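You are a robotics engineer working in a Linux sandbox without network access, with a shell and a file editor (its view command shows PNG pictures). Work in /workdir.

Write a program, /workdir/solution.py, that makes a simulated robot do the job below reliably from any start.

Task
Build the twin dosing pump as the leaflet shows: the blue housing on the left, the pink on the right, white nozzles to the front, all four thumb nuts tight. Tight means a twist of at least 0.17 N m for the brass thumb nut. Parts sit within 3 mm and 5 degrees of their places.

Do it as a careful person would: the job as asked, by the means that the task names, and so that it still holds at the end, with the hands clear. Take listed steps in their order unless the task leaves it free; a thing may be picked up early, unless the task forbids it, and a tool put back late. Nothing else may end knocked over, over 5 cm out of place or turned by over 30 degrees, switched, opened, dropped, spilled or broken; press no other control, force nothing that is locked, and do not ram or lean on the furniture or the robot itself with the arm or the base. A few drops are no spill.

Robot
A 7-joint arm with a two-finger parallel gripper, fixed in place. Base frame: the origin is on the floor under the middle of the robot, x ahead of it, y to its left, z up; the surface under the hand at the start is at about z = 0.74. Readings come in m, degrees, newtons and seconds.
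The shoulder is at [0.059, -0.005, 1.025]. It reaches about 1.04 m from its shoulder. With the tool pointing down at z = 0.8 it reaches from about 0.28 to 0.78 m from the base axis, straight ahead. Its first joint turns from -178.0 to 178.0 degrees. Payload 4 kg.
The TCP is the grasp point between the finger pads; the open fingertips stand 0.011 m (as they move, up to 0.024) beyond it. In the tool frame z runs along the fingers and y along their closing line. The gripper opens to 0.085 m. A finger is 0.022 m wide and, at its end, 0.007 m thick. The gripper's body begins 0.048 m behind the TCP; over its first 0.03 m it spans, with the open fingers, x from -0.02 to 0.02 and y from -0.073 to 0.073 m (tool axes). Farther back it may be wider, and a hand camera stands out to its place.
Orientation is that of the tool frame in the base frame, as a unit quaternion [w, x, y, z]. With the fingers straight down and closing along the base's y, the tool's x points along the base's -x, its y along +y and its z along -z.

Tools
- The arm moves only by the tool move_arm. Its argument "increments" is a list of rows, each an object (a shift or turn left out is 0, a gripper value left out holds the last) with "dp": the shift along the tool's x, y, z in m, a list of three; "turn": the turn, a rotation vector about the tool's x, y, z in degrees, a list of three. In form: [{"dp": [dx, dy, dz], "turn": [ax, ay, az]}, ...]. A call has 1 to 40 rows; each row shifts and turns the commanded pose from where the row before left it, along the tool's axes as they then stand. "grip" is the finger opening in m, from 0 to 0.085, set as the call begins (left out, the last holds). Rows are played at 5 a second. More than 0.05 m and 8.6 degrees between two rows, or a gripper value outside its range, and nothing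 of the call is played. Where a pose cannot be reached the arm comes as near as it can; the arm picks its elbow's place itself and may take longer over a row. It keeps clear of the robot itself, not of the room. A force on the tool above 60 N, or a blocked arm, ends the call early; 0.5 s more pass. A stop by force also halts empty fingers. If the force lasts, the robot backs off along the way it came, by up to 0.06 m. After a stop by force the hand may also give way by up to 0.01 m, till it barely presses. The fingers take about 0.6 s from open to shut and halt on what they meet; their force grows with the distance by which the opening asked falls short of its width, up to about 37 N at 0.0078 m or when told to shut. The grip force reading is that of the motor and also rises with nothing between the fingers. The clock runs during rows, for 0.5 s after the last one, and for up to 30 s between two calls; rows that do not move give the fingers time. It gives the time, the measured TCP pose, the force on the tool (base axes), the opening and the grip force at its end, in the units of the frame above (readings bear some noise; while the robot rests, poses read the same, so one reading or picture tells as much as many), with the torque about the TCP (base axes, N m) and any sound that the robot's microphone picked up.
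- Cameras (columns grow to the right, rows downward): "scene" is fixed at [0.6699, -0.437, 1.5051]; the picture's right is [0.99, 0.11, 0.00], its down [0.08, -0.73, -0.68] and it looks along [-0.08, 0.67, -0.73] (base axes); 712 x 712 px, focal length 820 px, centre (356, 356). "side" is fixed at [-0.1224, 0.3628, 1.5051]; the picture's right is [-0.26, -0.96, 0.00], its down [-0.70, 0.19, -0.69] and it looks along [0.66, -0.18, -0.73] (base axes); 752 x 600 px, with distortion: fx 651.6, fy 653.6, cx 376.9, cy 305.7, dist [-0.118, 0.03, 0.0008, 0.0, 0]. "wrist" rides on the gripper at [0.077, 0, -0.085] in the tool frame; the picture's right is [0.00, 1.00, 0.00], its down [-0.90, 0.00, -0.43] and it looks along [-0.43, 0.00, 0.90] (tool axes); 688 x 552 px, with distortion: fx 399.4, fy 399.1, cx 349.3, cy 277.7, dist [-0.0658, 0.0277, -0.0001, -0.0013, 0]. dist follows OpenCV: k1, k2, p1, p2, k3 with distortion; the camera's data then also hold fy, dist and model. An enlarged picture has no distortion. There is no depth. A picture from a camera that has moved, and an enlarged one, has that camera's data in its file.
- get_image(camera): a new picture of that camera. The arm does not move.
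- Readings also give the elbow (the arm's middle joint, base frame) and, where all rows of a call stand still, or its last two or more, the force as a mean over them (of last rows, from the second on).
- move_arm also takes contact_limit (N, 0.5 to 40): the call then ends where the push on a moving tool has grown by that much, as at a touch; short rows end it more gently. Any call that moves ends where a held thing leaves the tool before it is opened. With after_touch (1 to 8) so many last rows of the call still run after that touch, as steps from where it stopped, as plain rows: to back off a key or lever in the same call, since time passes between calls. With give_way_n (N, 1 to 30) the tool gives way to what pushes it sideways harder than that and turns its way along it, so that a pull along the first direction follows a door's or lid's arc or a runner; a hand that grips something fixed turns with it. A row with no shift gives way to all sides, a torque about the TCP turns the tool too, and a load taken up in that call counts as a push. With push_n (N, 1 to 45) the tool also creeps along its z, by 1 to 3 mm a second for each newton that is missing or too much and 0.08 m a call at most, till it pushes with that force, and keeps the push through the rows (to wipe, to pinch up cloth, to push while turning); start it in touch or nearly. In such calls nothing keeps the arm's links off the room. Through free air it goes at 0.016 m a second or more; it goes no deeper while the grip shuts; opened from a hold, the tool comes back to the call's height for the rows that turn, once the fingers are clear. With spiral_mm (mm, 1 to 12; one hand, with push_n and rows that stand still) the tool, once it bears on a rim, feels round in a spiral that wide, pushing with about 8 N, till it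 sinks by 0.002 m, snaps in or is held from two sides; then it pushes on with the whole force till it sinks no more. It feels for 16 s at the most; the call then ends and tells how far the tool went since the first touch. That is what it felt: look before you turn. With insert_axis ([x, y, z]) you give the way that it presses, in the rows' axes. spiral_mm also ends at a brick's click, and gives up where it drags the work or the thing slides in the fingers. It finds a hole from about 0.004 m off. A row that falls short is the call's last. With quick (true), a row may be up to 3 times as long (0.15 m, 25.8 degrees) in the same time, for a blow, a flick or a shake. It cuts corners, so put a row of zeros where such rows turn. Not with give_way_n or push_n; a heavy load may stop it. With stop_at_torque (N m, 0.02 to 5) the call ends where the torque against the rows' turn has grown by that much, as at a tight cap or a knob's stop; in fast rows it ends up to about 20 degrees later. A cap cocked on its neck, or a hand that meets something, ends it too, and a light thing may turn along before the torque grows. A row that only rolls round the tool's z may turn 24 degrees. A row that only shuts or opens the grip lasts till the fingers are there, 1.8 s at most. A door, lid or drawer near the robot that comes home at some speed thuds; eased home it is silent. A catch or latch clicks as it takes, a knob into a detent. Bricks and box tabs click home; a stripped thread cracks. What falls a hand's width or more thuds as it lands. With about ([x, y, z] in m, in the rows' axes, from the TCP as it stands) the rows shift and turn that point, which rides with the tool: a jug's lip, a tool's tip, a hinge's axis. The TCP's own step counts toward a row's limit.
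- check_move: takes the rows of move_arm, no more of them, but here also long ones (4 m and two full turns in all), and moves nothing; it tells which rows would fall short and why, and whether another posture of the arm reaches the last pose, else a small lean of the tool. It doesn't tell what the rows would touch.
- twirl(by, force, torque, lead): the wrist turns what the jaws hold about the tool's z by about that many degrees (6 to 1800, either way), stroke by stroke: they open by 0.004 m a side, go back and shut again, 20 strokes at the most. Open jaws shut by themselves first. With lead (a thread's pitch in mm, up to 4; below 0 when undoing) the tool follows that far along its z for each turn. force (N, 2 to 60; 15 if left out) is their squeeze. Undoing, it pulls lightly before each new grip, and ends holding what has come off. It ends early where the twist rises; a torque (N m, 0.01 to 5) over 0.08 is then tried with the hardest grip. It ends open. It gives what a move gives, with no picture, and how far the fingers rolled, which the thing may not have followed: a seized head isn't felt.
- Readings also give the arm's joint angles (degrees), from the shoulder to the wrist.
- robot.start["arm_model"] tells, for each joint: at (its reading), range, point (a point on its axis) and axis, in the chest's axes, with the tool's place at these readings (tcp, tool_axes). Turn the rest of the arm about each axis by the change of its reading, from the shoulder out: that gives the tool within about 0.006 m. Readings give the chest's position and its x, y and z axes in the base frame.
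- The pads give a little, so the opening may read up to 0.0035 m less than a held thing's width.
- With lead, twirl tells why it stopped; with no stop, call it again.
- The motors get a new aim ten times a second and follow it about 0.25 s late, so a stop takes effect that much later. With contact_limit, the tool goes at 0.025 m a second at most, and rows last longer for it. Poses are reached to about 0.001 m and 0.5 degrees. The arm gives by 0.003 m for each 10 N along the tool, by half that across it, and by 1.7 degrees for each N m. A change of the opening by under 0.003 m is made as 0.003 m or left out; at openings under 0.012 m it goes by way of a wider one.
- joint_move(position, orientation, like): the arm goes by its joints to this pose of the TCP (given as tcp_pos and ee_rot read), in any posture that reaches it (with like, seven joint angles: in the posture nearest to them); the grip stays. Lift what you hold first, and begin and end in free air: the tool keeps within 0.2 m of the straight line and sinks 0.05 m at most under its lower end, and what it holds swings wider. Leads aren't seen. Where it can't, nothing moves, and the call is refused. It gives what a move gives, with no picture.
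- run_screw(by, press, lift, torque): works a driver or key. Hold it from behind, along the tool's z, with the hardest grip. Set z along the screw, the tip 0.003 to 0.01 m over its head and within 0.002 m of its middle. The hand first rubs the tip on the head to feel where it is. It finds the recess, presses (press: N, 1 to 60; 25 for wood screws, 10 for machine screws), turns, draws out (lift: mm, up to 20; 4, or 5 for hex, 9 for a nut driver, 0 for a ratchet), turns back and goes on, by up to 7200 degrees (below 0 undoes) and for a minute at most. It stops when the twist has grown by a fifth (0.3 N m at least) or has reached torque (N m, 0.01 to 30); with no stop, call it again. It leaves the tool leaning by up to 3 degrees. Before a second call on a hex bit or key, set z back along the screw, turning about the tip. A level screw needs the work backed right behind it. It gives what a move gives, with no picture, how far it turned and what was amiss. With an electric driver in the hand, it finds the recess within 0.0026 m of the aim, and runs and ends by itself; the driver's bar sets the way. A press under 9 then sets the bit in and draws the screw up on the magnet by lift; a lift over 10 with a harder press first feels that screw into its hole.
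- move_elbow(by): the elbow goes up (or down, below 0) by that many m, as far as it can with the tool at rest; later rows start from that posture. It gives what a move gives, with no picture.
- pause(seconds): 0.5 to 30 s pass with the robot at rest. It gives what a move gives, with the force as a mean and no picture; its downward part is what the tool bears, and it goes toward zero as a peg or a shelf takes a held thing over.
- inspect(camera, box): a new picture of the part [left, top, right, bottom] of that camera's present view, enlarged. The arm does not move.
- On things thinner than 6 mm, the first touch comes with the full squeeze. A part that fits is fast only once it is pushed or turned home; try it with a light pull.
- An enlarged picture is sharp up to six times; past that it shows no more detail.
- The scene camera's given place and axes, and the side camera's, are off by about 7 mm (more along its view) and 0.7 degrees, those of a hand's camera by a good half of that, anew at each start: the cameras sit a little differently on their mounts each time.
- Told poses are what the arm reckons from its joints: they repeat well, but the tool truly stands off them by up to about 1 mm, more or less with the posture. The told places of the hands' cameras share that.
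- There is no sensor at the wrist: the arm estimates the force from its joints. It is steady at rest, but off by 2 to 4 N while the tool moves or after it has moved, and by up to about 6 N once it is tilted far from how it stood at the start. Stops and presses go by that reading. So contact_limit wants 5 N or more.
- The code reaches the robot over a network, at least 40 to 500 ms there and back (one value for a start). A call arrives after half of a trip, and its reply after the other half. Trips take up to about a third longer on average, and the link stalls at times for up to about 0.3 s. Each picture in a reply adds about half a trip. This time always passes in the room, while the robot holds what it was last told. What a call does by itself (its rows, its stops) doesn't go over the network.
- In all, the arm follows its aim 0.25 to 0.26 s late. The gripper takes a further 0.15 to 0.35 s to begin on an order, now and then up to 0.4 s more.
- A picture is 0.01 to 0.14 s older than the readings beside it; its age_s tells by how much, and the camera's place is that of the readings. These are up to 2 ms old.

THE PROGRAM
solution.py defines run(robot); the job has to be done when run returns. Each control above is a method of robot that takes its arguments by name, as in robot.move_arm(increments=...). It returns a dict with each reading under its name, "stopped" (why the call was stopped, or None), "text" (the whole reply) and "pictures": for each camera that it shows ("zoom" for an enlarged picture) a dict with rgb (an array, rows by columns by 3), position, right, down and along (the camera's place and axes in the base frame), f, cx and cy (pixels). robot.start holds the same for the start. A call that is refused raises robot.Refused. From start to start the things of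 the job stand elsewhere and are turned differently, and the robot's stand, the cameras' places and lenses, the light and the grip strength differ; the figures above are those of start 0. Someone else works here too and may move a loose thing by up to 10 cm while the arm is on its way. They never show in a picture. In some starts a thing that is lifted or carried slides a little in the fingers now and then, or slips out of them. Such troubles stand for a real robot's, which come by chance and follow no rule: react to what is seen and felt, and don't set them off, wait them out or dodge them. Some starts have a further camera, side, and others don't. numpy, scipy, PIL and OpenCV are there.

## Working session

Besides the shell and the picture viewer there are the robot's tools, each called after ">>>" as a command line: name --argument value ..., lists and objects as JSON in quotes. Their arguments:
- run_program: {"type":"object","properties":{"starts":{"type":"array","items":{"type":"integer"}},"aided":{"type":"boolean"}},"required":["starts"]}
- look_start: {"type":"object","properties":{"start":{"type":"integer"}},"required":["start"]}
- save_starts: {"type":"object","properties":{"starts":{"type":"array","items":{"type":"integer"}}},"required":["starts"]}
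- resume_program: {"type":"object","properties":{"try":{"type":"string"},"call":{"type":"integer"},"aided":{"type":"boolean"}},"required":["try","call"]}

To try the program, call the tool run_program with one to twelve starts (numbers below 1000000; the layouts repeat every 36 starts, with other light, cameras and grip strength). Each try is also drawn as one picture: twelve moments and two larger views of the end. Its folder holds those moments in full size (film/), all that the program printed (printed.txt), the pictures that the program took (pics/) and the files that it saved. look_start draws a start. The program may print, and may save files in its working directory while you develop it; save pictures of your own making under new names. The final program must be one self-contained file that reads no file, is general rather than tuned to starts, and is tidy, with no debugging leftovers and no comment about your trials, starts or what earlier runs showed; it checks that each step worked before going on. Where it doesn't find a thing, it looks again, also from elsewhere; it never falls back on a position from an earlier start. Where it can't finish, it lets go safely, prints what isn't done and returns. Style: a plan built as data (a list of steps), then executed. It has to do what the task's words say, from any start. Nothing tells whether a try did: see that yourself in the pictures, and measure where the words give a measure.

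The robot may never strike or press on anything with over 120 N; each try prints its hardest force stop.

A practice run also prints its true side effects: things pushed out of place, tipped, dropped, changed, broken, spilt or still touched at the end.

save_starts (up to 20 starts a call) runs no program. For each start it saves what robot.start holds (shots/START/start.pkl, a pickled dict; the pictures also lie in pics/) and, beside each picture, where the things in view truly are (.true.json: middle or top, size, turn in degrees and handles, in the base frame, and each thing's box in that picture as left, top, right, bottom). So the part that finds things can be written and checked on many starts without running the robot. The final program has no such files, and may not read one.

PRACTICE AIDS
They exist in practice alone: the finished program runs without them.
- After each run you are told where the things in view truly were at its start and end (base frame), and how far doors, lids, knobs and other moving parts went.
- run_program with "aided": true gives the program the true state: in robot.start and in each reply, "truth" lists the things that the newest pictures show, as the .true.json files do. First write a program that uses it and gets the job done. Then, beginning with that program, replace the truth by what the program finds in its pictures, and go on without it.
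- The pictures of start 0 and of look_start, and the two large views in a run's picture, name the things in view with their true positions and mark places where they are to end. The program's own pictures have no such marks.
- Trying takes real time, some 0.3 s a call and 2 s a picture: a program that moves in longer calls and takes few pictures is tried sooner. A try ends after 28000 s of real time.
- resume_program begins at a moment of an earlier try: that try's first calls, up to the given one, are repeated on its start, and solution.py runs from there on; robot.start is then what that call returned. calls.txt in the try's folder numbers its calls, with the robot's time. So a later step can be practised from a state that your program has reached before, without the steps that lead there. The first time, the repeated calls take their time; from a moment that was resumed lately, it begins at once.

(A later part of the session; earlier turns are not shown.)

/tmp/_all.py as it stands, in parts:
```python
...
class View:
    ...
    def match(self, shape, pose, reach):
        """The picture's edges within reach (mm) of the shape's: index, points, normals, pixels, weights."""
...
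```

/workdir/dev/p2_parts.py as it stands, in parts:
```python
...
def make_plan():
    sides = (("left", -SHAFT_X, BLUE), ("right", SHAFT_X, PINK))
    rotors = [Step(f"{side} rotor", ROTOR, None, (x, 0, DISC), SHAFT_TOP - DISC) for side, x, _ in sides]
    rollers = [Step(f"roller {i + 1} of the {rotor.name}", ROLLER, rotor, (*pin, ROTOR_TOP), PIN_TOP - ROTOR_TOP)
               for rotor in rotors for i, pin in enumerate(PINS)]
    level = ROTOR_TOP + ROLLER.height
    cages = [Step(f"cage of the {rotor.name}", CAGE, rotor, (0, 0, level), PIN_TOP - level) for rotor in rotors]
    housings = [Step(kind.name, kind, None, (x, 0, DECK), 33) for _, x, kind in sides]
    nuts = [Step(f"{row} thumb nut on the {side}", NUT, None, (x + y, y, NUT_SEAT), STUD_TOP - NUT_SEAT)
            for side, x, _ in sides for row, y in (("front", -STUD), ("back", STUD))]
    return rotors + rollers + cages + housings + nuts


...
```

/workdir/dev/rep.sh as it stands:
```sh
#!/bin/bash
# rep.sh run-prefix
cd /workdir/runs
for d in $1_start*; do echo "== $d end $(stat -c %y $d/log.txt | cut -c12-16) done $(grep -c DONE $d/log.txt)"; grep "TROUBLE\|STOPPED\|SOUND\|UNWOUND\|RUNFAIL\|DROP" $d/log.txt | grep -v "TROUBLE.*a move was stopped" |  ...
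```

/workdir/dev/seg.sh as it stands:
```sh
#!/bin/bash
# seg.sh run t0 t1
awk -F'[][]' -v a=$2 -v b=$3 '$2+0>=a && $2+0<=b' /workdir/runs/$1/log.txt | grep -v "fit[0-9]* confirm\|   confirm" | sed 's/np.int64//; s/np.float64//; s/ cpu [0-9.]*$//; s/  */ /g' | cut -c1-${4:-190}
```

>>> run_program --starts '[25,29,30,32,34,35,39,41,43,47]'

```text
start 25: the program ran to its end; ended at 1626 s after 786 calls; force stops 0; side effects: none; picture: runs/026_start25/film.png
truly, at the start (base frame, m): pump drive middle [0.489, -0.224, 0.796], turned -47.0 degrees; rotor middle [0.415, -0.02, 0.759], turned -90.0 degrees; roller middle [0.351, 0.118, 0.748], turned -179.0 degrees; roller middle [0.324, 0.03, 0.748], turned 90.0 degrees; roller middle [0.575, 0.139, 0.752], turned 179.0 degrees; roller middle [0.46, 0.18, 0.752], turned -51.0 degrees; roller cage middle [0.5, -0.02, 0.751], turned -90.0 degrees; blue pump housing middle [0.583, 0.005, 0.775], turned -90.0 degrees; rotor middle [0.41, -0.421, 0.759], turned -88.0 degrees; roller middle [0.568, -0.585, 0.752], turned -159.0 degrees; roller middle [0.429, -0.551, 0.752], turned -122.0 degrees; roller middle [0.3, -0.481, 0.748], turned -43.0 degrees; roller middle [0.505, -0.56, 0.752], turned 27.0 degrees; roller cage middle [0.495, -0.418, 0.751], turned -88.0 degrees; pink pump housing middle [0.579, -0.441, 0.775], turned -88.0 degrees; brass thumb nut middle [0.525, 0.1, 0.75], turned -90.0 degrees
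truly, at the end (base frame, m): pump drive middle [0.489, -0.224, 0.796], turned -46.0 degrees; rotor middle [0.45, -0.183, 0.812], turned -137.0 degrees; roller middle [0.438, -0.17, 0.813], turned -124.0 degrees; roller middle [0.462, -0.196, 0.813], turned 129.0 degrees; roller middle [0.463, -0.171, 0.813], turned 122.0 degrees; roller middle [0.515, -0.278, 0.813], turned -81.0 degrees; roller cage middle [0.45, -0.183, 0.828], turned -137.0 degrees; blue pump housing middle [0.447, -0.187, 0.824], turned -47.0 degrees; rotor middle [0.528, -0.265, 0.812], turned -45.0 degrees; roller middle [0.54, -0.252, 0.813], turned -138.0 degrees; roller middle [0.515, -0.252, 0.813], turned -17.0 degrees; roller middle [0.436, -0.196, 0.813], turned -6.0 degrees; roller middle [0.54, -0.278, 0.813], turned 114.0 degrees; roller cage middle [0.528, -0.265, 0.828], turned -45.0 degrees; pink pump housing middle [0.524, -0.268, 0.824], turned -47.0 degrees; brass thumb nut middle [0.41, -0.182, 0.848], turned -109.0 degrees

start 29: the program ran to its end; ended at 1663 s after 817 calls; force stops 0; side effects: none; picture: runs/026_start29/film.png
truly, at the start (base frame, m): pump drive middle [0.547, 0.133, 0.796], turned 84.0 degrees; rotor middle [0.373, 0.28, 0.759], turned -48.0 degrees; roller middle [0.319, 0.418, 0.752], turned 166.0 degrees; roller middle [0.228, 0.386, 0.752], turned -2.0 degrees; roller middle [0.397, 0.52, 0.752], turned 8.0 degrees; roller middle [0.361, 0.534, 0.752], turned -101.0 degrees; roller cage middle [0.436, 0.337, 0.751], turned -48.0 degrees; blue pump housing middle [0.482, 0.411, 0.775], turned -48.0 degrees; rotor middle [0.661, -0.004, 0.759], turned -45.0 degrees; roller middle [0.629, -0.132, 0.748], turned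 -162.0 degrees; roller middle [0.616, -0.099, 0.748], turned 48.0 degrees; roller middle [0.771, -0.135, 0.752], turned 141.0 degrees; roller middle [0.841, -0.087, 0.752], turned 166.0 degrees; roller cage middle [0.721, 0.056, 0.751], turned -45.0 degrees; pink pump housing middle [0.798, 0.098, 0.775], turned -45.0 degrees; brass thumb nut middle [0.379, 0.426, 0.75], turned -179.0 degrees
truly, at the end (base frame, m): pump drive middle [0.548, 0.133, 0.796], turned 84.0 degrees; rotor middle [0.553, 0.189, 0.812], turned -94.0 degrees; roller middle [0.56, 0.076, 0.813], turned -156.0 degrees; roller middle [0.552, 0.171, 0.813], turned 95.0 degrees; roller middle [0.555, 0.208, 0.813], turned -24.0 degrees; roller middle [0.536, 0.191, 0.813], turned 140.0 degrees; roller cage middle [0.554, 0.19, 0.828], turned -94.0 degrees; blue pump housing middle [0.547, 0.078, 0.824], turned 84.0 degrees; rotor middle [0.542, 0.078, 0.812], turned -96.0 degrees; roller middle [0.541, 0.06, 0.813], turned -156.0 degrees; roller middle [0.545, 0.096, 0.813], turned 56.0 degrees; roller middle [0.525, 0.079, 0.813], turned -105.0 degrees; roller middle [0.571, 0.188, 0.813], turned -139.0 degrees; roller cage middle [0.543, 0.078, 0.828], turned -6.0 degrees; pink pump housing middle [0.558, 0.189, 0.824], turned 84.0 degrees; brass thumb nut middle [0.579, 0.158, 0.848], turned -165.0 degrees

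start 30: the program ran to its end; ended at 1731 s after 772 calls; force stops 0; side effects: none; picture: runs/026_start30/film.png
truly, at the start (base frame, m): pump drive middle [0.38, -0.304, 0.796], turned -157.0 degrees; rotor middle [0.365, -0.12, 0.759], turned -90.0 degrees; roller middle [0.276, -0.084, 0.748], turned -124.0 degrees; roller middle [0.459, -0.046, 0.752], turned -46.0 degrees; roller middle [0.411, 0.099, 0.748], turned 69.0 degrees; roller middle [0.378, -0.034, 0.752], turned -179.0 degrees; roller cage middle [0.45, -0.12, 0.751], turned -90.0 degrees; blue pump housing middle [0.533, -0.095, 0.775], turned -90.0 degrees; rotor middle [0.345, -0.512, 0.759], turned -89.0 degrees; roller middle [0.327, -0.657, 0.752], turned 136.0 degrees; roller middle [0.426, -0.593, 0.752], turned -116.0 degrees; roller middle [0.359, -0.619, 0.752], turned 74.0 degrees; roller middle [0.263, -0.644, 0.748], turned 170.0 degrees; roller cage middle [0.43, -0.511, 0.751], turned -89.0 degrees; pink pump housing middle [0.514, -0.534, 0.775], turned -89.0 degrees; brass thumb nut middle [0.458, 0.005, 0.75], turned 150.0 degrees
truly, at the end (base frame, m): pump drive middle [0.38, -0.304, 0.796], turned -157.0 degrees; rotor middle [0.432, -0.283, 0.812], turned -156.0 degrees; roller middle [0.439, -0.3, 0.813], turned -64.0 degrees; roller middle [0.416, -0.291, 0.813], turned -110.0 degrees; roller middle [0.321, -0.309, 0.813], turned 114.0 degrees; roller middle [0.449, -0.276, 0.813], turned 114.0 degrees; roller cage middle [0.433, -0.284, 0.828], turned -66.0 degrees; blue pump housing middle [0.43, -0.279, 0.824], turned -158.0 degrees; rotor middle [0.328, -0.326, 0.812], turned -157.0 degrees; roller middle [0.335, -0.342, 0.813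], turned 59.0 degrees; roller middle [0.425, -0.267, 0.813], turned 114.0 degrees; roller middle [0.312, -0.333, 0.813], turned 64.0 degrees; roller middle [0.345, -0.319, 0.813], turned -179.0 degrees; roller cage middle [0.328, -0.326, 0.828], turned -67.0 degrees; pink pump housing middle [0.327, -0.322, 0.824], turned -158.0 degrees; brass thumb nut middle [0.447, -0.246, 0.848], turned -164.0 degrees

start 32: the program ran to its end; ended at 1516 s after 718 calls; force stops 0; side effects: none; picture: runs/026_start32/film.png
truly, at the start (base frame, m): pump drive middle [0.535, 0.313, 0.796], turned 44.0 degrees; rotor middle [0.308, 0.421, 0.759], turned -45.0 degrees; roller middle [0.203, 0.387, 0.748], turned 62.0 degrees; roller middle [0.247, 0.562, 0.752], turned -97.0 degrees; roller middle [0.227, 0.622, 0.752], turned -163.0 degrees; roller middle [0.177, 0.535, 0.752], turned -143.0 degrees; roller cage middle [0.368, 0.481, 0.751], turned -45.0 degrees; blue pump housing middle [0.409, 0.557, 0.775], turned -45.0 degrees; rotor middle [0.582, 0.126, 0.759], turned -43.0 degrees; roller middle [0.668, 0.038, 0.752], turned 151.0 degrees; roller middle [0.788, 0.115, 0.752], turned 29.0 degrees; roller middle [0.819, 0.15, 0.752], turned -50.0 degrees; roller middle [0.573, 0.013, 0.748], turned -16.0 degrees; roller cage middle [0.641, 0.188, 0.751], turned -43.0 degrees; pink pump housing middle [0.716, 0.231, 0.775], turned -43.0 degrees; brass thumb nut middle [0.301, 0.583, 0.75], turned -45.0 degrees
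truly, at the end (base frame, m): pump drive middle [0.535, 0.313, 0.796], turned 44.0 degrees; rotor middle [0.576, 0.352, 0.812], turned -46.0 degrees; roller middle [0.484, 0.286, 0.813], turned 42.0 degrees; roller middle [0.563, 0.34, 0.813], turned 144.0 degrees; roller middle [0.588, 0.339, 0.813], turned -22.0 degrees; roller middle [0.564, 0.365, 0.813], turned -150.0 degrees; roller cage middle [0.576, 0.352, 0.828], turned -46.0 degrees; blue pump housing middle [0.499, 0.27, 0.824], turned 44.0 degrees; rotor middle [0.496, 0.273, 0.812], turned 44.0 degrees; roller middle [0.483, 0.261, 0.813], turned 108.0 degrees; roller middle [0.508, 0.261, 0.813], turned 50.0 degrees; roller middle [0.589, 0.364, 0.813], turned 69.0 degrees; roller middle [0.509, 0.286, 0.813], turned -66.0 degrees; roller cage middle [0.496, 0.273, 0.828], turned -46.0 degrees; pink pump housing middle [0.579, 0.349, 0.824], turned 44.0 degrees; brass thumb nut middle [0.575, 0.311, 0.848], turned -53.0 degrees

start 34: the program ran to its end; ended at 1562 s after 745 calls; force stops 0; side effects: none; picture: runs/026_start34/film.png
truly, at the start (base frame, m): pump drive middle [0.382, -0.292, 0.796], turned 9.0 degrees; rotor middle [0.365, -0.07, 0.759], turned -90.0 degrees; roller middle [0.354, 0.07, 0.752], turned 133.0 degrees; roller middle [0.27, 0.12, 0.748], turned 98.0 degrees; roller middle [0.443, -0.02, 0.752], turned 95.0 degrees; roller middle [0.303, 0.043, 0.748], turned 68.0 degrees; roller cage middle [0.45, -0.07, 0.751], turned -90.0 degrees; blue pump housing middle [0.533, -0.045, 0.775], turned -90.0 degrees; rotor middle [0.374, -0.46, 0.759], turned -93.0 degrees; roller middle [0.491, -0.647, 0.752], turned 155.0 degrees; roller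 middle [0.333, -0.559, 0.752], turned -20.0 degrees; roller middle [0.412, -0.615, 0.752], turned -85.0 degrees; roller middle [0.277, -0.542, 0.748], turned 31.0 degrees; roller cage middle [0.459, -0.464, 0.751], turned -93.0 degrees; pink pump housing middle [0.541, -0.493, 0.775], turned -93.0 degrees; brass thumb nut middle [0.475, 0.05, 0.75], turned -90.0 degrees
truly, at the end (base frame, m): pump drive middle [0.382, -0.292, 0.796], turned 9.0 degrees; rotor middle [0.437, -0.283, 0.812], turned -174.0 degrees; roller middle [0.419, -0.285, 0.813], turned 34.0 degrees; roller middle [0.438, -0.301, 0.813], turned 90.0 degrees; roller middle [0.324, -0.283, 0.813], turned 84.0 degrees; roller middle [0.455, -0.282, 0.813], turned -8.0 degrees; roller cage middle [0.437, -0.283, 0.828], turned -84.0 degrees; blue pump housing middle [0.327, -0.305, 0.824], turned 9.0 degrees; rotor middle [0.326, -0.301, 0.812], turned -170.0 degrees; roller middle [0.435, -0.265, 0.813], turned -131.0 degrees; roller middle [0.308, -0.304, 0.813], turned -88.0 degrees; roller middle [0.329, -0.318, 0.813], turned -179.0 degrees; roller middle [0.344, -0.298, 0.813], turned 22.0 degrees; roller cage middle [0.326, -0.301, 0.828], turned -81.0 degrees; pink pump housing middle [0.438, -0.288, 0.824], turned 9.0 degrees; brass thumb nut middle [0.414, -0.316, 0.848], turned -104.0 degrees

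start 35: the program ran to its end; ended at 1747 s after 749 calls; force stops 0; side effects: none; picture: runs/026_start35/film.png
truly, at the start (base frame, m): pump drive middle [0.514, 0.192, 0.796], turned -128.0 degrees; rotor middle [0.328, 0.323, 0.759], turned -51.0 degrees; roller middle [0.283, 0.481, 0.752], turned 93.0 degrees; roller middle [0.301, 0.436, 0.752], turned 50.0 degrees; roller middle [0.363, 0.419, 0.752], turned -114.0 degrees; roller middle [0.312, 0.568, 0.752], turned 57.0 degrees; roller cage middle [0.394, 0.377, 0.751], turned -51.0 degrees; blue pump housing middle [0.443, 0.449, 0.775], turned -51.0 degrees; rotor middle [0.626, 0.032, 0.759], turned -45.0 degrees; roller middle [0.824, 0.023, 0.752], turned -58.0 degrees; roller middle [0.683, 0.017, 0.752], turned -93.0 degrees; roller middle [0.736, -0.098, 0.752], turned 71.0 degrees; roller middle [0.676, -0.151, 0.748], turned 45.0 degrees; roller cage middle [0.686, 0.092, 0.751], turned -45.0 degrees; pink pump housing middle [0.762, 0.133, 0.775], turned -45.0 degrees; brass thumb nut middle [0.338, 0.486, 0.75], turned -51.0 degrees
truly, at the end (base frame, m): pump drive middle [0.514, 0.191, 0.796], turned -128.0 degrees; rotor middle [0.48, 0.147, 0.812], turned -38.0 degrees; roller middle [0.494, 0.136, 0.813], turned 75.0 degrees; roller middle [0.535, 0.247, 0.813], turned 27.0 degrees; roller middle [0.56, 0.25, 0.813], turned 147.0 degrees; roller middle [0.466, 0.158, 0.813], turned 29.0 degrees; roller cage middle [0.48, 0.148, 0.828], turned -38.0 degrees; blue pump housing middle [0.545, 0.239, 0.824], turned -128.0 degrees; rotor middle [0.549, 0.236, 0.812], turned 51.0 degrees; roller middle [0.563, 0.224, 0.813], turned -36.0 degrees; roller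 middle [0.538, 0.222, 0.813], turned -132.0 degrees; roller middle [0.492, 0.161, 0.813], turned 32.0 degrees; roller middle [0.47, 0.133, 0.813], turned 24.0 degrees; roller cage middle [0.549, 0.236, 0.828], turned -39.0 degrees; pink pump housing middle [0.476, 0.15, 0.824], turned -128.0 degrees; brass thumb nut middle [0.544, 0.276, 0.848], turned -25.0 degrees

start 39: the program ran to its end; ended at 1845 s after 699 calls; force stops 0; side effects: none; picture: runs/026_start39/film.png
truly, at the start (base frame, m): pump drive middle [0.442, 0.28, 0.796], turned 126.0 degrees; rotor middle [0.308, 0.421, 0.759], turned -45.0 degrees; roller middle [0.278, 0.61, 0.752], turned 30.0 degrees; roller middle [0.295, 0.474, 0.752], turned -76.0 degrees; roller middle [0.198, 0.395, 0.748], turned 40.0 degrees; roller middle [0.163, 0.435, 0.748], turned 101.0 degrees; roller cage middle [0.368, 0.481, 0.751], turned -45.0 degrees; blue pump housing middle [0.409, 0.557, 0.775], turned -45.0 degrees; rotor middle [0.594, 0.16, 0.759], turned -50.0 degrees; roller middle [0.656, 0.132, 0.752], turned -151.0 degrees; roller middle [0.599, 0.008, 0.748], turned -129.0 degrees; roller middle [0.655, 0.077, 0.752], turned -142.0 degrees; roller middle [0.719, 0.056, 0.752], turned -169.0 degrees; roller cage middle [0.66, 0.215, 0.751], turned -50.0 degrees; pink pump housing middle [0.74, 0.248, 0.775], turned -50.0 degrees; brass thumb nut middle [0.301, 0.583, 0.75], turned -45.0 degrees
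truly, at the end (base frame, m): pump drive middle [0.442, 0.28, 0.796], turned 126.0 degrees; rotor middle [0.408, 0.325, 0.812], turned -143.0 degrees; roller middle [0.423, 0.337, 0.813], turned 19.0 degrees; roller middle [0.397, 0.34, 0.813], turned -100.0 degrees; roller middle [0.419, 0.311, 0.813], turned 4.0 degrees; roller middle [0.394, 0.315, 0.813], turned 145.0 degrees; roller cage middle [0.409, 0.326, 0.828], turned -53.0 degrees; blue pump housing middle [0.479, 0.238, 0.824], turned 126.0 degrees; rotor middle [0.475, 0.235, 0.812], turned -54.0 degrees; roller middle [0.465, 0.25, 0.813], turned -131.0 degrees; roller middle [0.461, 0.225, 0.813], turned -120.0 degrees; roller middle [0.486, 0.221, 0.813], turned -107.0 degrees; roller middle [0.489, 0.246, 0.813], turned 149.0 degrees; roller cage middle [0.475, 0.235, 0.828], turned -54.0 degrees; pink pump housing middle [0.412, 0.328, 0.824], turned 126.0 degrees; brass thumb nut middle [0.369, 0.331, 0.848], turned 14.0 degrees

start 41: the program ran to its end; ended at 1725 s after 742 calls; force stops 0; side effects: none; picture: runs/026_start41/film.png
truly, at the start (base frame, m): pump drive middle [0.467, -0.183, 0.796], turned -157.0 degrees; rotor middle [0.415, 0.03, 0.759], turned -90.0 degrees; roller middle [0.333, 0.199, 0.748], turned -140.0 degrees; roller middle [0.604, 0.229, 0.752], turned 41.0 degrees; roller middle [0.33, 0.123, 0.748], turned -63.0 degrees; roller middle [0.426, 0.217, 0.752], turned 86.0 degrees; roller cage middle [0.5, 0.03, 0.751], turned -90.0 degrees; blue pump housing middle [0.583, 0.055, 0.775], turned -90.0 degrees; rotor middle [0.415, -0.37, 0.759], turned -90.0 degrees; roller middle [0.511, -0.438, 0.752], turned 136.0 degrees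; roller middle [0.335, -0.422, 0.748], turned -36.0 degrees; roller middle [0.563, -0.547, 0.752], turned -101.0 degrees; roller middle [0.3, -0.475, 0.748], turned -113.0 degrees; roller cage middle [0.5, -0.37, 0.751], turned -90.0 degrees; pink pump housing middle [0.583, -0.395, 0.775], turned -90.0 degrees; brass thumb nut middle [0.525, 0.15, 0.75], turned -90.0 degrees
truly, at the end (base frame, m): pump drive middle [0.467, -0.183, 0.796], turned -157.0 degrees; rotor middle [0.519, -0.161, 0.812], turned -67.0 degrees; roller middle [0.422, -0.221, 0.813], turned -115.0 degrees; roller middle [0.408, -0.189, 0.813], turned -91.0 degrees; roller middle [0.526, -0.178, 0.813], turned -71.0 degrees; roller middle [0.512, -0.145, 0.813], turned -4.0 degrees; roller cage middle [0.519, -0.162, 0.828], turned -157.0 degrees; blue pump housing middle [0.517, -0.157, 0.824], turned -157.0 degrees; rotor middle [0.415, -0.205, 0.812], turned -156.0 degrees; roller middle [0.503, -0.168, 0.813], turned 101.0 degrees; roller middle [0.535, -0.155, 0.813], turned -44.0 degrees; roller middle [0.431, -0.198, 0.813], turned -118.0 degrees; roller middle [0.399, -0.212, 0.813], turned -121.0 degrees; roller cage middle [0.416, -0.206, 0.828], turned -66.0 degrees; pink pump housing middle [0.413, -0.201, 0.824], turned -157.0 degrees; brass thumb nut middle [0.533, -0.124, 0.848], turned -95.0 degrees

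start 43: the program ran to its end; ended at 1606 s after 733 calls; force stops 0; side effects: none; picture: runs/026_start43/film.png
truly, at the start (base frame, m): pump drive middle [0.53, 0.241, 0.796], turned -94.0 degrees; rotor middle [0.378, 0.35, 0.759], turned -45.0 degrees; roller middle [0.372, 0.618, 0.752], turned -175.0 degrees; roller middle [0.256, 0.334, 0.748], turned -129.0 degrees; roller middle [0.281, 0.52, 0.752], turned -147.0 degrees; roller middle [0.315, 0.43, 0.752], turned -31.0 degrees; roller cage middle [0.438, 0.41, 0.751], turned -45.0 degrees; blue pump housing middle [0.48, 0.487, 0.775], turned -45.0 degrees; rotor middle [0.651, 0.026, 0.759], turned -32.0 degrees; roller middle [0.843, 0.021, 0.752], turned 129.0 degrees; roller middle [0.8, -0.032, 0.752], turned 92.0 degrees; roller middle [0.73, 0.001, 0.752], turned 110.0 degrees; roller middle [0.728, 0.058, 0.752], turned 62.0 degrees; roller cage middle [0.696, 0.098, 0.751], turned -32.0 degrees; pink pump housing middle [0.762, 0.155, 0.775], turned -32.0 degrees; brass thumb nut middle [0.377, 0.541, 0.75], turned -101.0 degrees
truly, at the end (base frame, m): pump drive middle [0.53, 0.241, 0.796], turned -94.0 degrees; rotor middle [0.534, 0.296, 0.812], turned -94.0 degrees; roller middle [0.509, 0.185, 0.813], turned 141.0 degrees; roller middle [0.535, 0.314, 0.813], turned 164.0 degrees; roller middle [0.516, 0.297, 0.813], turned 162.0 degrees; roller middle [0.533, 0.278, 0.813], turned -94.0 degrees; roller cage middle [0.535, 0.296, 0.828], turned -94.0 degrees; blue pump housing middle [0.529, 0.297, 0.824], turned -94.0 degrees; rotor middle [0.527, 0.184, 0.812], turned -94.0 degrees; roller middle [0.544, 0.183, 0.813], turned -168.0 degrees; roller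 middle [0.528, 0.203, 0.813], turned 86.0 degrees; roller middle [0.526, 0.167, 0.813], turned 105.0 degrees; roller middle [0.552, 0.295, 0.813], turned 142.0 degrees; roller cage middle [0.527, 0.184, 0.828], turned -4.0 degrees; pink pump housing middle [0.522, 0.185, 0.824], turned -94.0 degrees; brass thumb nut middle [0.507, 0.327, 0.848], turned -82.0 degrees

start 47: the program ran to its end; ended at 1600 s after 753 calls; force stops 0; side effects: none; picture: runs/026_start47/film.png
truly, at the start (base frame, m): pump drive middle [0.419, -0.277, 0.796], turned -64.0 degrees; rotor middle [0.365, -0.07, 0.759], turned -90.0 degrees; roller middle [0.396, 0.153, 0.748], turned 121.0 degrees; roller middle [0.325, 0.118, 0.752], turned -165.0 degrees; roller middle [0.492, 0.121, 0.752], turned 0.0 degrees; roller middle [0.348, -0.007, 0.752], turned 149.0 degrees; roller cage middle [0.45, -0.07, 0.751], turned -90.0 degrees; blue pump housing middle [0.533, -0.045, 0.775], turned -90.0 degrees; rotor middle [0.365, -0.47, 0.759], turned -90.0 degrees; roller middle [0.258, -0.556, 0.748], turned 111.0 degrees; roller middle [0.357, -0.641, 0.752], turned -135.0 degrees; roller middle [0.477, -0.557, 0.752], turned 63.0 degrees; roller middle [0.342, -0.578, 0.752], turned 35.0 degrees; roller cage middle [0.45, -0.47, 0.751], turned -90.0 degrees; pink pump housing middle [0.533, -0.495, 0.775], turned -90.0 degrees; brass thumb nut middle [0.462, 0.034, 0.75], turned -163.0 degrees
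truly, at the end (base frame, m): pump drive middle [0.418, -0.277, 0.796], turned -64.0 degrees; rotor middle [0.394, -0.227, 0.812], turned -155.0 degrees; roller middle [0.427, -0.335, 0.813], turned -7.0 degrees; roller middle [0.387, -0.211, 0.813], turned -63.0 degrees; roller middle [0.459, -0.32, 0.813], turned -141.0 degrees; roller middle [0.402, -0.243, 0.813], turned 170.0 degrees; roller cage middle [0.394, -0.227, 0.828], turned -155.0 degrees; blue pump housing middle [0.39, -0.229, 0.824], turned -64.0 degrees; rotor middle [0.443, -0.328, 0.812], turned -65.0 degrees; roller middle [0.378, -0.234, 0.813], turned 117.0 degrees; roller middle [0.435, -0.312, 0.813], turned -48.0 degrees; roller middle [0.41, -0.22, 0.813], turned 175.0 degrees; roller middle [0.451, -0.344, 0.813], turned 77.0 degrees; roller cage middle [0.443, -0.328, 0.828], turned -65.0 degrees; pink pump housing middle [0.438, -0.33, 0.824], turned -65.0 degrees; brass thumb nut middle [0.356, -0.213, 0.848], turned -179.0 degrees
```

```bash
cd /workdir/dev; ./rep.sh 026 8; cat ../runs/026_start*/printed.txt | head
```

```text
== 026_start25 end 23:58 done 18
== 026_start29 end 23:58 done 18
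[10.1] UNWOUND [46.3, 37.6, 89.3, 94.8, -37.8, 85.8, -133.9] [-4.4, 18.9, 2.2, 69.9, -0.8, 91.4, 0.8]
[275.4] the roller is not where it was
[718.3] STOPPED stopped in row 6: the held thing left the tool [1.6, 2.7, -1.6] 0.0 [0.4694, 0.3273, 0.9115]
[718.3] SOUND None thud
[718.3] RUNFAIL [-104.77 318.64 7.54 0.36 0.02 -48.53] [41.8, 35.5, 5.5, 82.3, -3.6, 62.1, 15.4] 98.57169113860061 [ 0.11 59.88] stopped in row 6: the held thing left the
[720.2] DROP thumb nut [470.46 327.87 888.64]
[1424.2] STOPPED stopped in row 5: the held thing left the tool [0.0, 2.0, -2.2] 0.0 [0.4315, 0.4736, 0.8039]
[1424.2] RUNFAIL [0.02 0.54 0.52 0.12 0.01 0.1 ] [45.9, 53.6, -12.1, 68.8, 11.2, 58.7, -6.9] 0.12732661707050852 [ 0.02 58.17] stopped in row 5: the held thing left the t
== 026_start30 end 23:59 done 18
[700.6] STOPPED stopped in row 4: the held thing left the tool [1.3, -0.1, 0.7] 0.0 [0.4576, 0.0045, 0.8961]
[700.6] RUNFAIL [ 34.59 280.94 -6.86 0.5 0.08 -57.78] [-36.1, 33.3, -53.7, 107.5, 32.3, 55.9, -37.9] 89.21953680639211 [ 0.16 53.91] stopped in row 4: the held thing left
[702.9] DROP thumb nut [459.16 4.99 874.84]
== 026_start32 end 23:55 done 18
[9.7] UNWOUND [-47.5, 48.5, -98.4, 92.1, 48.0, 94.8, 130.3] [0.2, 18.9, -0.2, 70.0, 0.0, 91.2, 0.2]
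== 026_start34 end 23:56 done 18
[1327.7] STOPPED stopped in row 6: the held thing left the tool [0.3, 0.4, 0.9] 0.0 [0.5471, 0.0171, 0.9109]
[1327.7] SOUND None thud
[1327.7] RUNFAIL [110.27 299.27 7.7 0.07 -0.02 -47.29] [-1.3, 31.6, -4.8, 90.0, 2.9, 58.6, 2.7] 91.1122156759941 [ 0.08 55.69] stopped in row 6: the held thing left the t
[1329.6] DROP thumb nut [546.78 17.42 889.2 ]
== 026_start35 end 23:57 done 18
[1228.7] the thumb nut is not where it was
== 026_start39 end 23:59 done 18
[1040.2] the fingers did not close on the thumb nut
[1047.8] the thumb nut is not where it was
== 026_start41 end 00:00 done 18
== 026_start43 end 23:57 done 18
[10.0] UNWOUND [35.6, 44.4, 86.7, 84.7, -44.4, 91.4, -131.6] [-6.6, 18.7, 2.8, 70.1, -0.9, 91.2, 0.9]
== 026_start47 end 23:53 done 18
```

```bash
cd /workdir/runs; for s in 25 39; do echo == $s; grep "twirl\|\] seat .*nut" 026_start$s/log.txt | sed 's/the twist at the wrist rose to the torque asked for/TORQUE/; s/; the commanded.*measured one//; s/  */ /g; s/thumb nut on the//' | cut -c1-150 | head -34; done
```

```text
== 25
[629.0] twirl 150.0 2 None [-5.4, 26.1, 30.3, 111.9, -17.6, 46.4, -45.8] [-1.2, -0.5, 2.2]
[631.2] seat front  left [-0.17 -0.81 5.46 -0. -0. -6.77]
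[699.7] twirl 900.0 6 None [-1.2, 27.1, 36.1, 112.1, -20.9, 47.2, -69.3] [-1.8, 0.4, 1.2]
[701.8] seat front  left [-0.38 -0.79 3.64 -0. 0. -6.56]
[770.4] twirl 900.0 6 None [-2.3, 27.9, 35.1, 111.2, -20.9, 48.4, -69.3] [-1.7, -0.6, 0.8]
[772.5] seat front  left [-0.45 -0.98 1.62 -0. -0. -6.4 ]
[797.8] twirl 254.0 3 TORQUE [0.8, 28.2, 39.5, 112.4, -24.0, 47.7, -84.2] [-1.3, -0.3, 0.6]
[799.9] seat front  left [-0.76 -0.57 1.11 -0. -0. -3.98]
[820.2] twirl 32.0 2 TORQUE [-36.0, 25.4, -11.4, 111.0, 7.2, 44.2, 74.3] [-1.7, -1.3, 1.1]
[827.3] seat front  left [ 0.19 0.35 1.72 -0. 0. -2.95]
[860.0] twirl 150.0 2 None [-5.4, 33.5, 26.7, 97.7, -17.4, 52.8, -52.2] [-0.9, -0.8, 1.8]
[862.1] seat back  left [-0.15 -0.38 5.22 -0. -0. -6.86]
[930.5] twirl 900.0 6 None [-3.9, 34.2, 30.4, 97.8, -21.8, 53.9, -70.4] [-1.4, 0.4, 0.2]
[932.7] seat back  left [-0.2 -0.21 3.23 0. 0. -2.88]
[1001.8] twirl 900.0 6 None [-3.5, 34.8, 30.7, 97.4, -21.3, 54.1, -71.1] [-0.7, -0.4, 0.4]
[1003.9] seat back  left [-0.42 -0.4 1.45 0. 0. -2.04]
[1029.7] twirl 200.0 3 TORQUE [-7.5, 33.6, 23.9, 97.4, -16.2, 52.7, -49.7] [-1.4, 0.5, 0.3]
[1031.3] seat back  left [-0.2 -0.54 0.86 -0. -0. 5.13]
[1048.5] twirl 1.0 2 TORQUE [-33.4, 33.6, -15.3, 96.6, 10.8, 51.2, 72.5] [-2.1, -0.5, 0.1]
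[1055.5] seat back  left [ 0.14 0.49 1.68 -0. -0. 4.83]
[1154.1] twirl 150.0 2 None [-15.2, 37.8, 26.7, 89.5, -18.3, 58.0, -44.2] [-0.2, 0.9, 1.6]
[1156.2] seat front  right [-0.09 -0.46 5.32 -0. 0. -6.21]
[1224.7] twirl 900.0 6 None [-12.2, 37.6, 32.0, 91.7, -23.4, 56.6, -70.9] [-1.0, -0.7, -0.3]
[1226.8] seat front  right [-0.51 -0.39 3.32 0. -0. -2.55]
[1295.4] twirl 900.0 6 None [-13.2, 38.7, 31.0, 89.9, -22.7, 58.5, -71.2] [-0.1, 0.5, 0.7]
[1297.6] seat front  right [-0.26 -0.47 1.52 0. -0. -1.68]
[1322.7] twirl 252.0 3 TORQUE [-8.6, 39.9, 38.2, 90.7, -27.4, 59.2, -93.2] [-0.6, -0.4, 0.7]
[1324.8] seat front  right [-0.38 -0.23 1.06 -0. 0. -6.05]
[1343.6] twirl 11.0 2 TORQUE [-38.6, 36.8, -10.8, 89.5, 7.8, 54.6, 63.4] [-1.0, -1.7, 0.6]
[1350.9] seat front  right [ 0.48 0.39 1.18 -0. 0. -6.67]
[1384.6] twirl 150.0 2 None [-16.0, 45.3, 22.5, 73.2, -17.2, 65.0, -51.4] [-1.4, 0.1, 2.6]
[1386.7] seat back  right [-0.22 -0.52 5.28 0. 0. -4.42]
[1455.3] twirl 900.0 6 None [-14.0, 46.2, 27.0, 72.5, -20.9, 66.9, -75.5] [-1.7, -0.8, 0.3]
[1457.5] seat back  right [-0.35 -0.32 3.35 -0. 0. -5.08]
== 39
[814.8] twirl 150.0 2 None [46.0, 38.8, 32.0, 89.3, -22.8, 58.3, -45.8] [-0.2, 2.1, 0.0]
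[817.7] seat front  left [ 0.2 -0.55 6.03 0. -0. -4.77]
[886.8] twirl 900.0 6 None [40.0, 37.4, 22.4, 88.9, -16.5, 56.9, -76.8] [0.4, 2.2, 2.0]
[889.7] seat front  left [-0.02 -0.66 4.02 0. -0. -6.82]
[960.0] twirl 900.0 6 None [37.6, 37.6, 18.2, 87.9, -13.1, 57.2, -79.9] [0.4, 0.4, 0.8]
[962.8] seat front  left [ 0. -0.6 1.99 0. -0. -9.88]
[988.4] twirl 226.0 3 TORQUE [37.2, 37.0, 17.2, 89.5, -12.5, 54.9, -77.4] [-0.4, 1.5, 2.3]
[991.2] seat front  left [ 0.2 -0.62 1.44 0. -0. -11.34]
[1010.7] twirl 2.0 2 TORQUE [10.6, 40.0, -26.8, 87.5, 20.2, 57.5, 62.3] [1.2, 1.4, 1.0]
[1019.7] seat front  left [-0.24 0.45 1.49 0. -0. -3.23]
[1132.1] twirl 150.0 2 None [37.5, 29.9, 7.1, 100.8, -4.3, 50.1, -52.5] [0.8, 0.8, 0.4]
[1135.0] seat back  left [ 0.47 -0.4 5.7 0. 0. 10.62]
[1205.2] twirl 900.0 6 None [46.9, 30.9, 20.7, 100.6, -12.6, 51.8, -78.5] [2.7, 1.1, 0.0]
[1208.0] seat back  left [ 0.27 -0.48 3.67 0. -0. 11.91]
[1277.9] twirl 900.0 6 None [46.2, 30.3, 20.7, 102.3, -14.5, 49.6, -76.6] [1.0, 1.9, -0.5]
[1280.6] seat back  left [ 0.25 -0.39 1.78 0. 0. 14.99]
[1306.8] twirl 191.0 3 TORQUE [42.9, 30.3, 14.9, 101.9, -9.6, 49.1, -64.9] [0.7, 1.9, 0.4]
[1309.8] seat back  left [ 0.34 -0.53 1.31 0. -0. 17.31]
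[1330.3] twirl 17.0 2 TORQUE [17.3, 32.1, -22.2, 100.9, 15.1, 49.9, 47.7] [-0.5, 2.0, 0.8]
[1339.7] seat back  left [ 0.15 0.48 1.4 0. -0. 24.84]
[1383.5] twirl 150.0 2 None [44.8, 35.8, 9.0, 89.7, -6.3, 55.0, -58.1] [0.1, 1.9, 0.6]
[1386.2] seat front  right [ 0.43 0.16 5.28 0. -0. 3.45]
[1455.6] twirl 900.0 6 None [47.5, 35.7, 13.8, 90.4, -10.6, 54.8, -81.7] [1.4, 1.4, -0.2]
[1458.5] seat front  right [ 0.47 -0.12 3.41 -0. -0. -0.5 ]
[1528.4] twirl 900.0 6 None [47.1, 35.8, 13.2, 90.4, -10.2, 54.7, -81.7] [0.5, 1.7, 0.9]
[1531.2] seat front  right [ 0.15 -0.04 1.55 0. -0. -1.59]
[1557.4] twirl 227.0 3 TORQUE [49.7, 36.7, 16.9, 89.8, -12.1, 55.6, -91.9] [0.2, 0.6, 0.7]
[1559.7] seat front  right [ 0.08 -0.01 0.8 0. 0. 7.23]
[1579.6] twirl 11.0 2 TORQUE [22.4, 39.5, -27.6, 88.9, 20.4, 56.8, 49.3] [1.7, 2.0, -0.3]
[1588.9] seat front  right [-0.21 1.21 1.17 0. 0. 17.01]
[1630.8] twirl 150.0 2 None [49.0, 30.3, 3.4, 100.0, -2.3, 49.8, -53.8] [1.8, -0.3, 0.3]
[1633.7] seat back  right [-0.12 0.17 5.42 -0. 0. -7.4 ]
[1703.4] twirl 900.0 6 None [59.1, 31.3, 18.1, 99.8, -11.9, 51.3, -79.2] [1.6, 3.0, -0.3]
[1706.3] seat back  right [-0.59 -0.02 3.32 -0. -0. -4.79]
```

```bash
cd /workdir/dev; ./seg.sh 026_start29 1405 1490 150 | head -24; echo; ./seg.sh 026_start39 1020 1060 150 | head -14; cat > nuts.py <<'E'
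import sys,re,glob
for d in sorted(glob.glob(f'/workdir/runs/{sys.argv[1]}_start*')):
    out=[];cur=[];z=None
    for l in open(d+'/log.txt'):
        m=re.match(r'\[[\d.]+\] twirl (\S+) (\S+) (.*?) \[',l)
        if m: cur.append((float(m[1]) if m[1]!='None' else 0,'T' if 'torque' in m[3] else ('' if m[3]=='None' else '?'+m[3][:30])))
        m=re.match(r'\[[\d.]+\] seat .*nut.*?\[(.*?)\]',l)
        if m: z=float(m[1].split()[2])
        if 'DONE' in l and 'nut' in l:
            out.append(f'{sum(c[0] for c in cur):.0f}('+','.join(f'{c[0]:.0f}{c[1]}' for c in cur if c[1] or c is cur[-1])+f') z{z}');cur=[]
    print(d.split('/')[-1],' '.join(out))
E
python3 nuts.py 026
```

```text
[1405.1] set_grip 34.6 -> 34.5 0.1 N [2.0, 1.7, -1.0]
[1406.9] set_grip 28.6 -> 28.4 0.0 N [1.9, 1.7, -0.9]
[1410.0] fit238 check_seat thumb nut [ 0.11 1.09 0.29 -0.03 0.01 7.04] 0.93/104 [579.3 159.3 843. ] 75.0
[1410.0] fit239 follow_part shape [0. 0.03 0.06 0. 0. 0. ] 0.93/104 [579.3 159.4 843.1] 75.0
[1410.0] seat front thumb nut on the right [ 0.17 0.71 1.16 0. 0. -9.45]
[1410.0] do front thumb nut on the right DONE joints [4.1, 40.4, -23.2, 77.0, 16.3, 66.1, 58.7] [ 0.06 64.44]
[1410.0] hold thumb nut twist 0 tilt 0 rel [ 0. 0. 28.25] w 24.6 cost 0.0
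[1414.5] fit240 look_at thumb nut [-0.23 1.3 0.76 -0.16 0.12 -0.07] 1.00/104 [431.8 474.3 745. ] 6.9
[1414.5] hold thumb nut twist -0 tilt 0 rel [ 0. 0. 28.25] w 24.6 cost 0.0
[1418.0] fit241 look_at thumb nut [-0.03 -0.19 0.46 -0.07 0.05 0.04] 0.97/104 [431.8 474.1 744.7] 6.9
[1421.0] feel left 0.5 [1.0, 2.3, 0.0] 
[1422.8] set_grip 0 -> 24.9 36.4 N [1.0, 2.2, 0.0]
[1424.2] STOPPED stopped in row 5: the held thing left the tool; the commanded pose is now the measured one [0.0, 2.0, -2.2] 0.0 [0.4315, 0.4736, 0.80
[1424.2] RUNFAIL [0.02 0.54 0.52 0.12 0.01 0.1 ] [45.9, 53.6, -12.1, 68.8, 11.2, 58.7, -6.9] 0.12732661707050852 [ 0.02 58.17] stopped in row 5: the h
[1424.2] TROUBLE in do a move was stopped: stopped in row 5: the held thing left the tool; the commanded pose is now the measured one
[1427.4] DROP thumb nut [431.81 474.8 781.73]
[1430.0] search found
[1430.0] retrieve RETRIEVED back thumb nut on the right 
[1430.0] hold thumb nut twist 2 tilt 0 rel [ 0. 0. 28.25] w 24.6 cost 0.0
[1433.6] fit243 look_at thumb nut [-0.34 -0.18 0.72 -0.16 0.11 0.01] 1.00/104 [431.7 474.5 745. ] 8.6
[1433.6] hold thumb nut twist 2 tilt 0 rel [ 0. 0. 28.25] w 24.6 cost 0.0
[1437.0] fit244 look_at thumb nut [ 0.01 0.17 0.42 -0.07 0.03 0.01] 0.97/104 [431.7 474.7 744.7] 8.6
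[1440.0] feel left 0.7 [1.8, 0.3, 1.1] 
[1442.0] set_grip 0 -> 24.9 35.8 N [1.9, 0.3, 1.1]

[1025.6] fit180 look_at thumb nut [-0.96 1.52 0.7 -0.16 0.09 0.01] 1.00/104 [301.5 582.6 744.9] 15.0
[1025.6] hold thumb nut twist -7 tilt 0 rel [ 0. 0. 28.25] w 24.6 cost 0.1
[1030.6] fit181 look_at thumb nut [-0.04 -0.15 0.4 -0.06 0.03 0.02] 0.92/104 [301.4 582.5 744.6] 15.0
[1034.8] feel left 0.6 [0.6, 1.0, 1.5] 
[1037.5] set_grip 0 -> 0.0 27.5 N [0.7, 0.8, 1.7]
[1040.2] set_grip 32.300000000000004 -> 31.9 0.1 N [0.3, 0.8, 1.5]
[1040.2] TROUBLE in do the fingers did not close on the thumb nut
[1044.5] hold thumb nut twist 23 tilt 0 rel [ 0. 0. 28.25] w 24.6 cost 0.3
[1047.8] fit183 look_at thumb nut [0. 0. 0. 0. 0. 0.] 0.00/104 [301.4 582.5 744.2] 15.0
[1047.8] TROUBLE in do the thumb nut is not where it was
[1053.0] hold thumb nut twist -4 tilt 12 rel [-0.94 0. 28.15] w 24.6 cost 10.5
[1060.0] fit184 look_at thumb nut [ 1.75 1.94 0.84 -0.03 0.17 0.03] 1.00/104 [803.7 176.1 745. ] 9.6
[1060.0] hold thumb nut twist -4 tilt 12 rel [-0.94 0. 28.15] w 24.6 cost 10.5
026_start25 2236(254T,32T) z1.72 2151(200T,1T) z1.68 2213(252T,11T) z1.18 2273(203T,13T,17T) z1.53
026_start29 2213(252T,11T) z0.97 2157(206T,1T) z1.69 2180(219T,11T) z1.16 2130(169T,11T) z1.61
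026_start30 2206(239T,17T) z1.14 2151(200T,1T) z1.33 2199(247T,2T) z1.53 2182(200T,32T) z1.29
026_start32 2213(252T,11T) z1.44 2170(209T,11T) z1.3 2201(234T,17T) z1.47 2178(181T,47T) z1.62
026_start34 2193(222T,21T) z1.24 2204(181T,73T) z1.82 2176(215T,11T) z1.4 2151(200T,1T) z1.29
026_start35 2171(219T,2T) z1.31 2127(175T,2T) z1.73 2200(240T,10T) z1.27 2242(200T,1T,1T) z1.31
026_start39 2178(226T,2T) z1.49 2158(191T,17T) z1.4 2188(227T,11T) z1.17 2173(206T,17T) z1.08
026_start41 2168(216T,2T) z1.43 2117(166T,1T) z1.73 2189(222T,17T) z1.39 2215(172T,1T,2T) z1.3
026_start43 2177(219T,8T) z1.08 2183(202T,31T) z1.61 2200(239T,11T) z1.42 2226(184T,1T,1T) z1.4
026_start47 2229(247T,32T) z1.31 2160(199T,11T) z1.41 2201(240T,11T) z1.21 2154(202T,2T) z1.34
```

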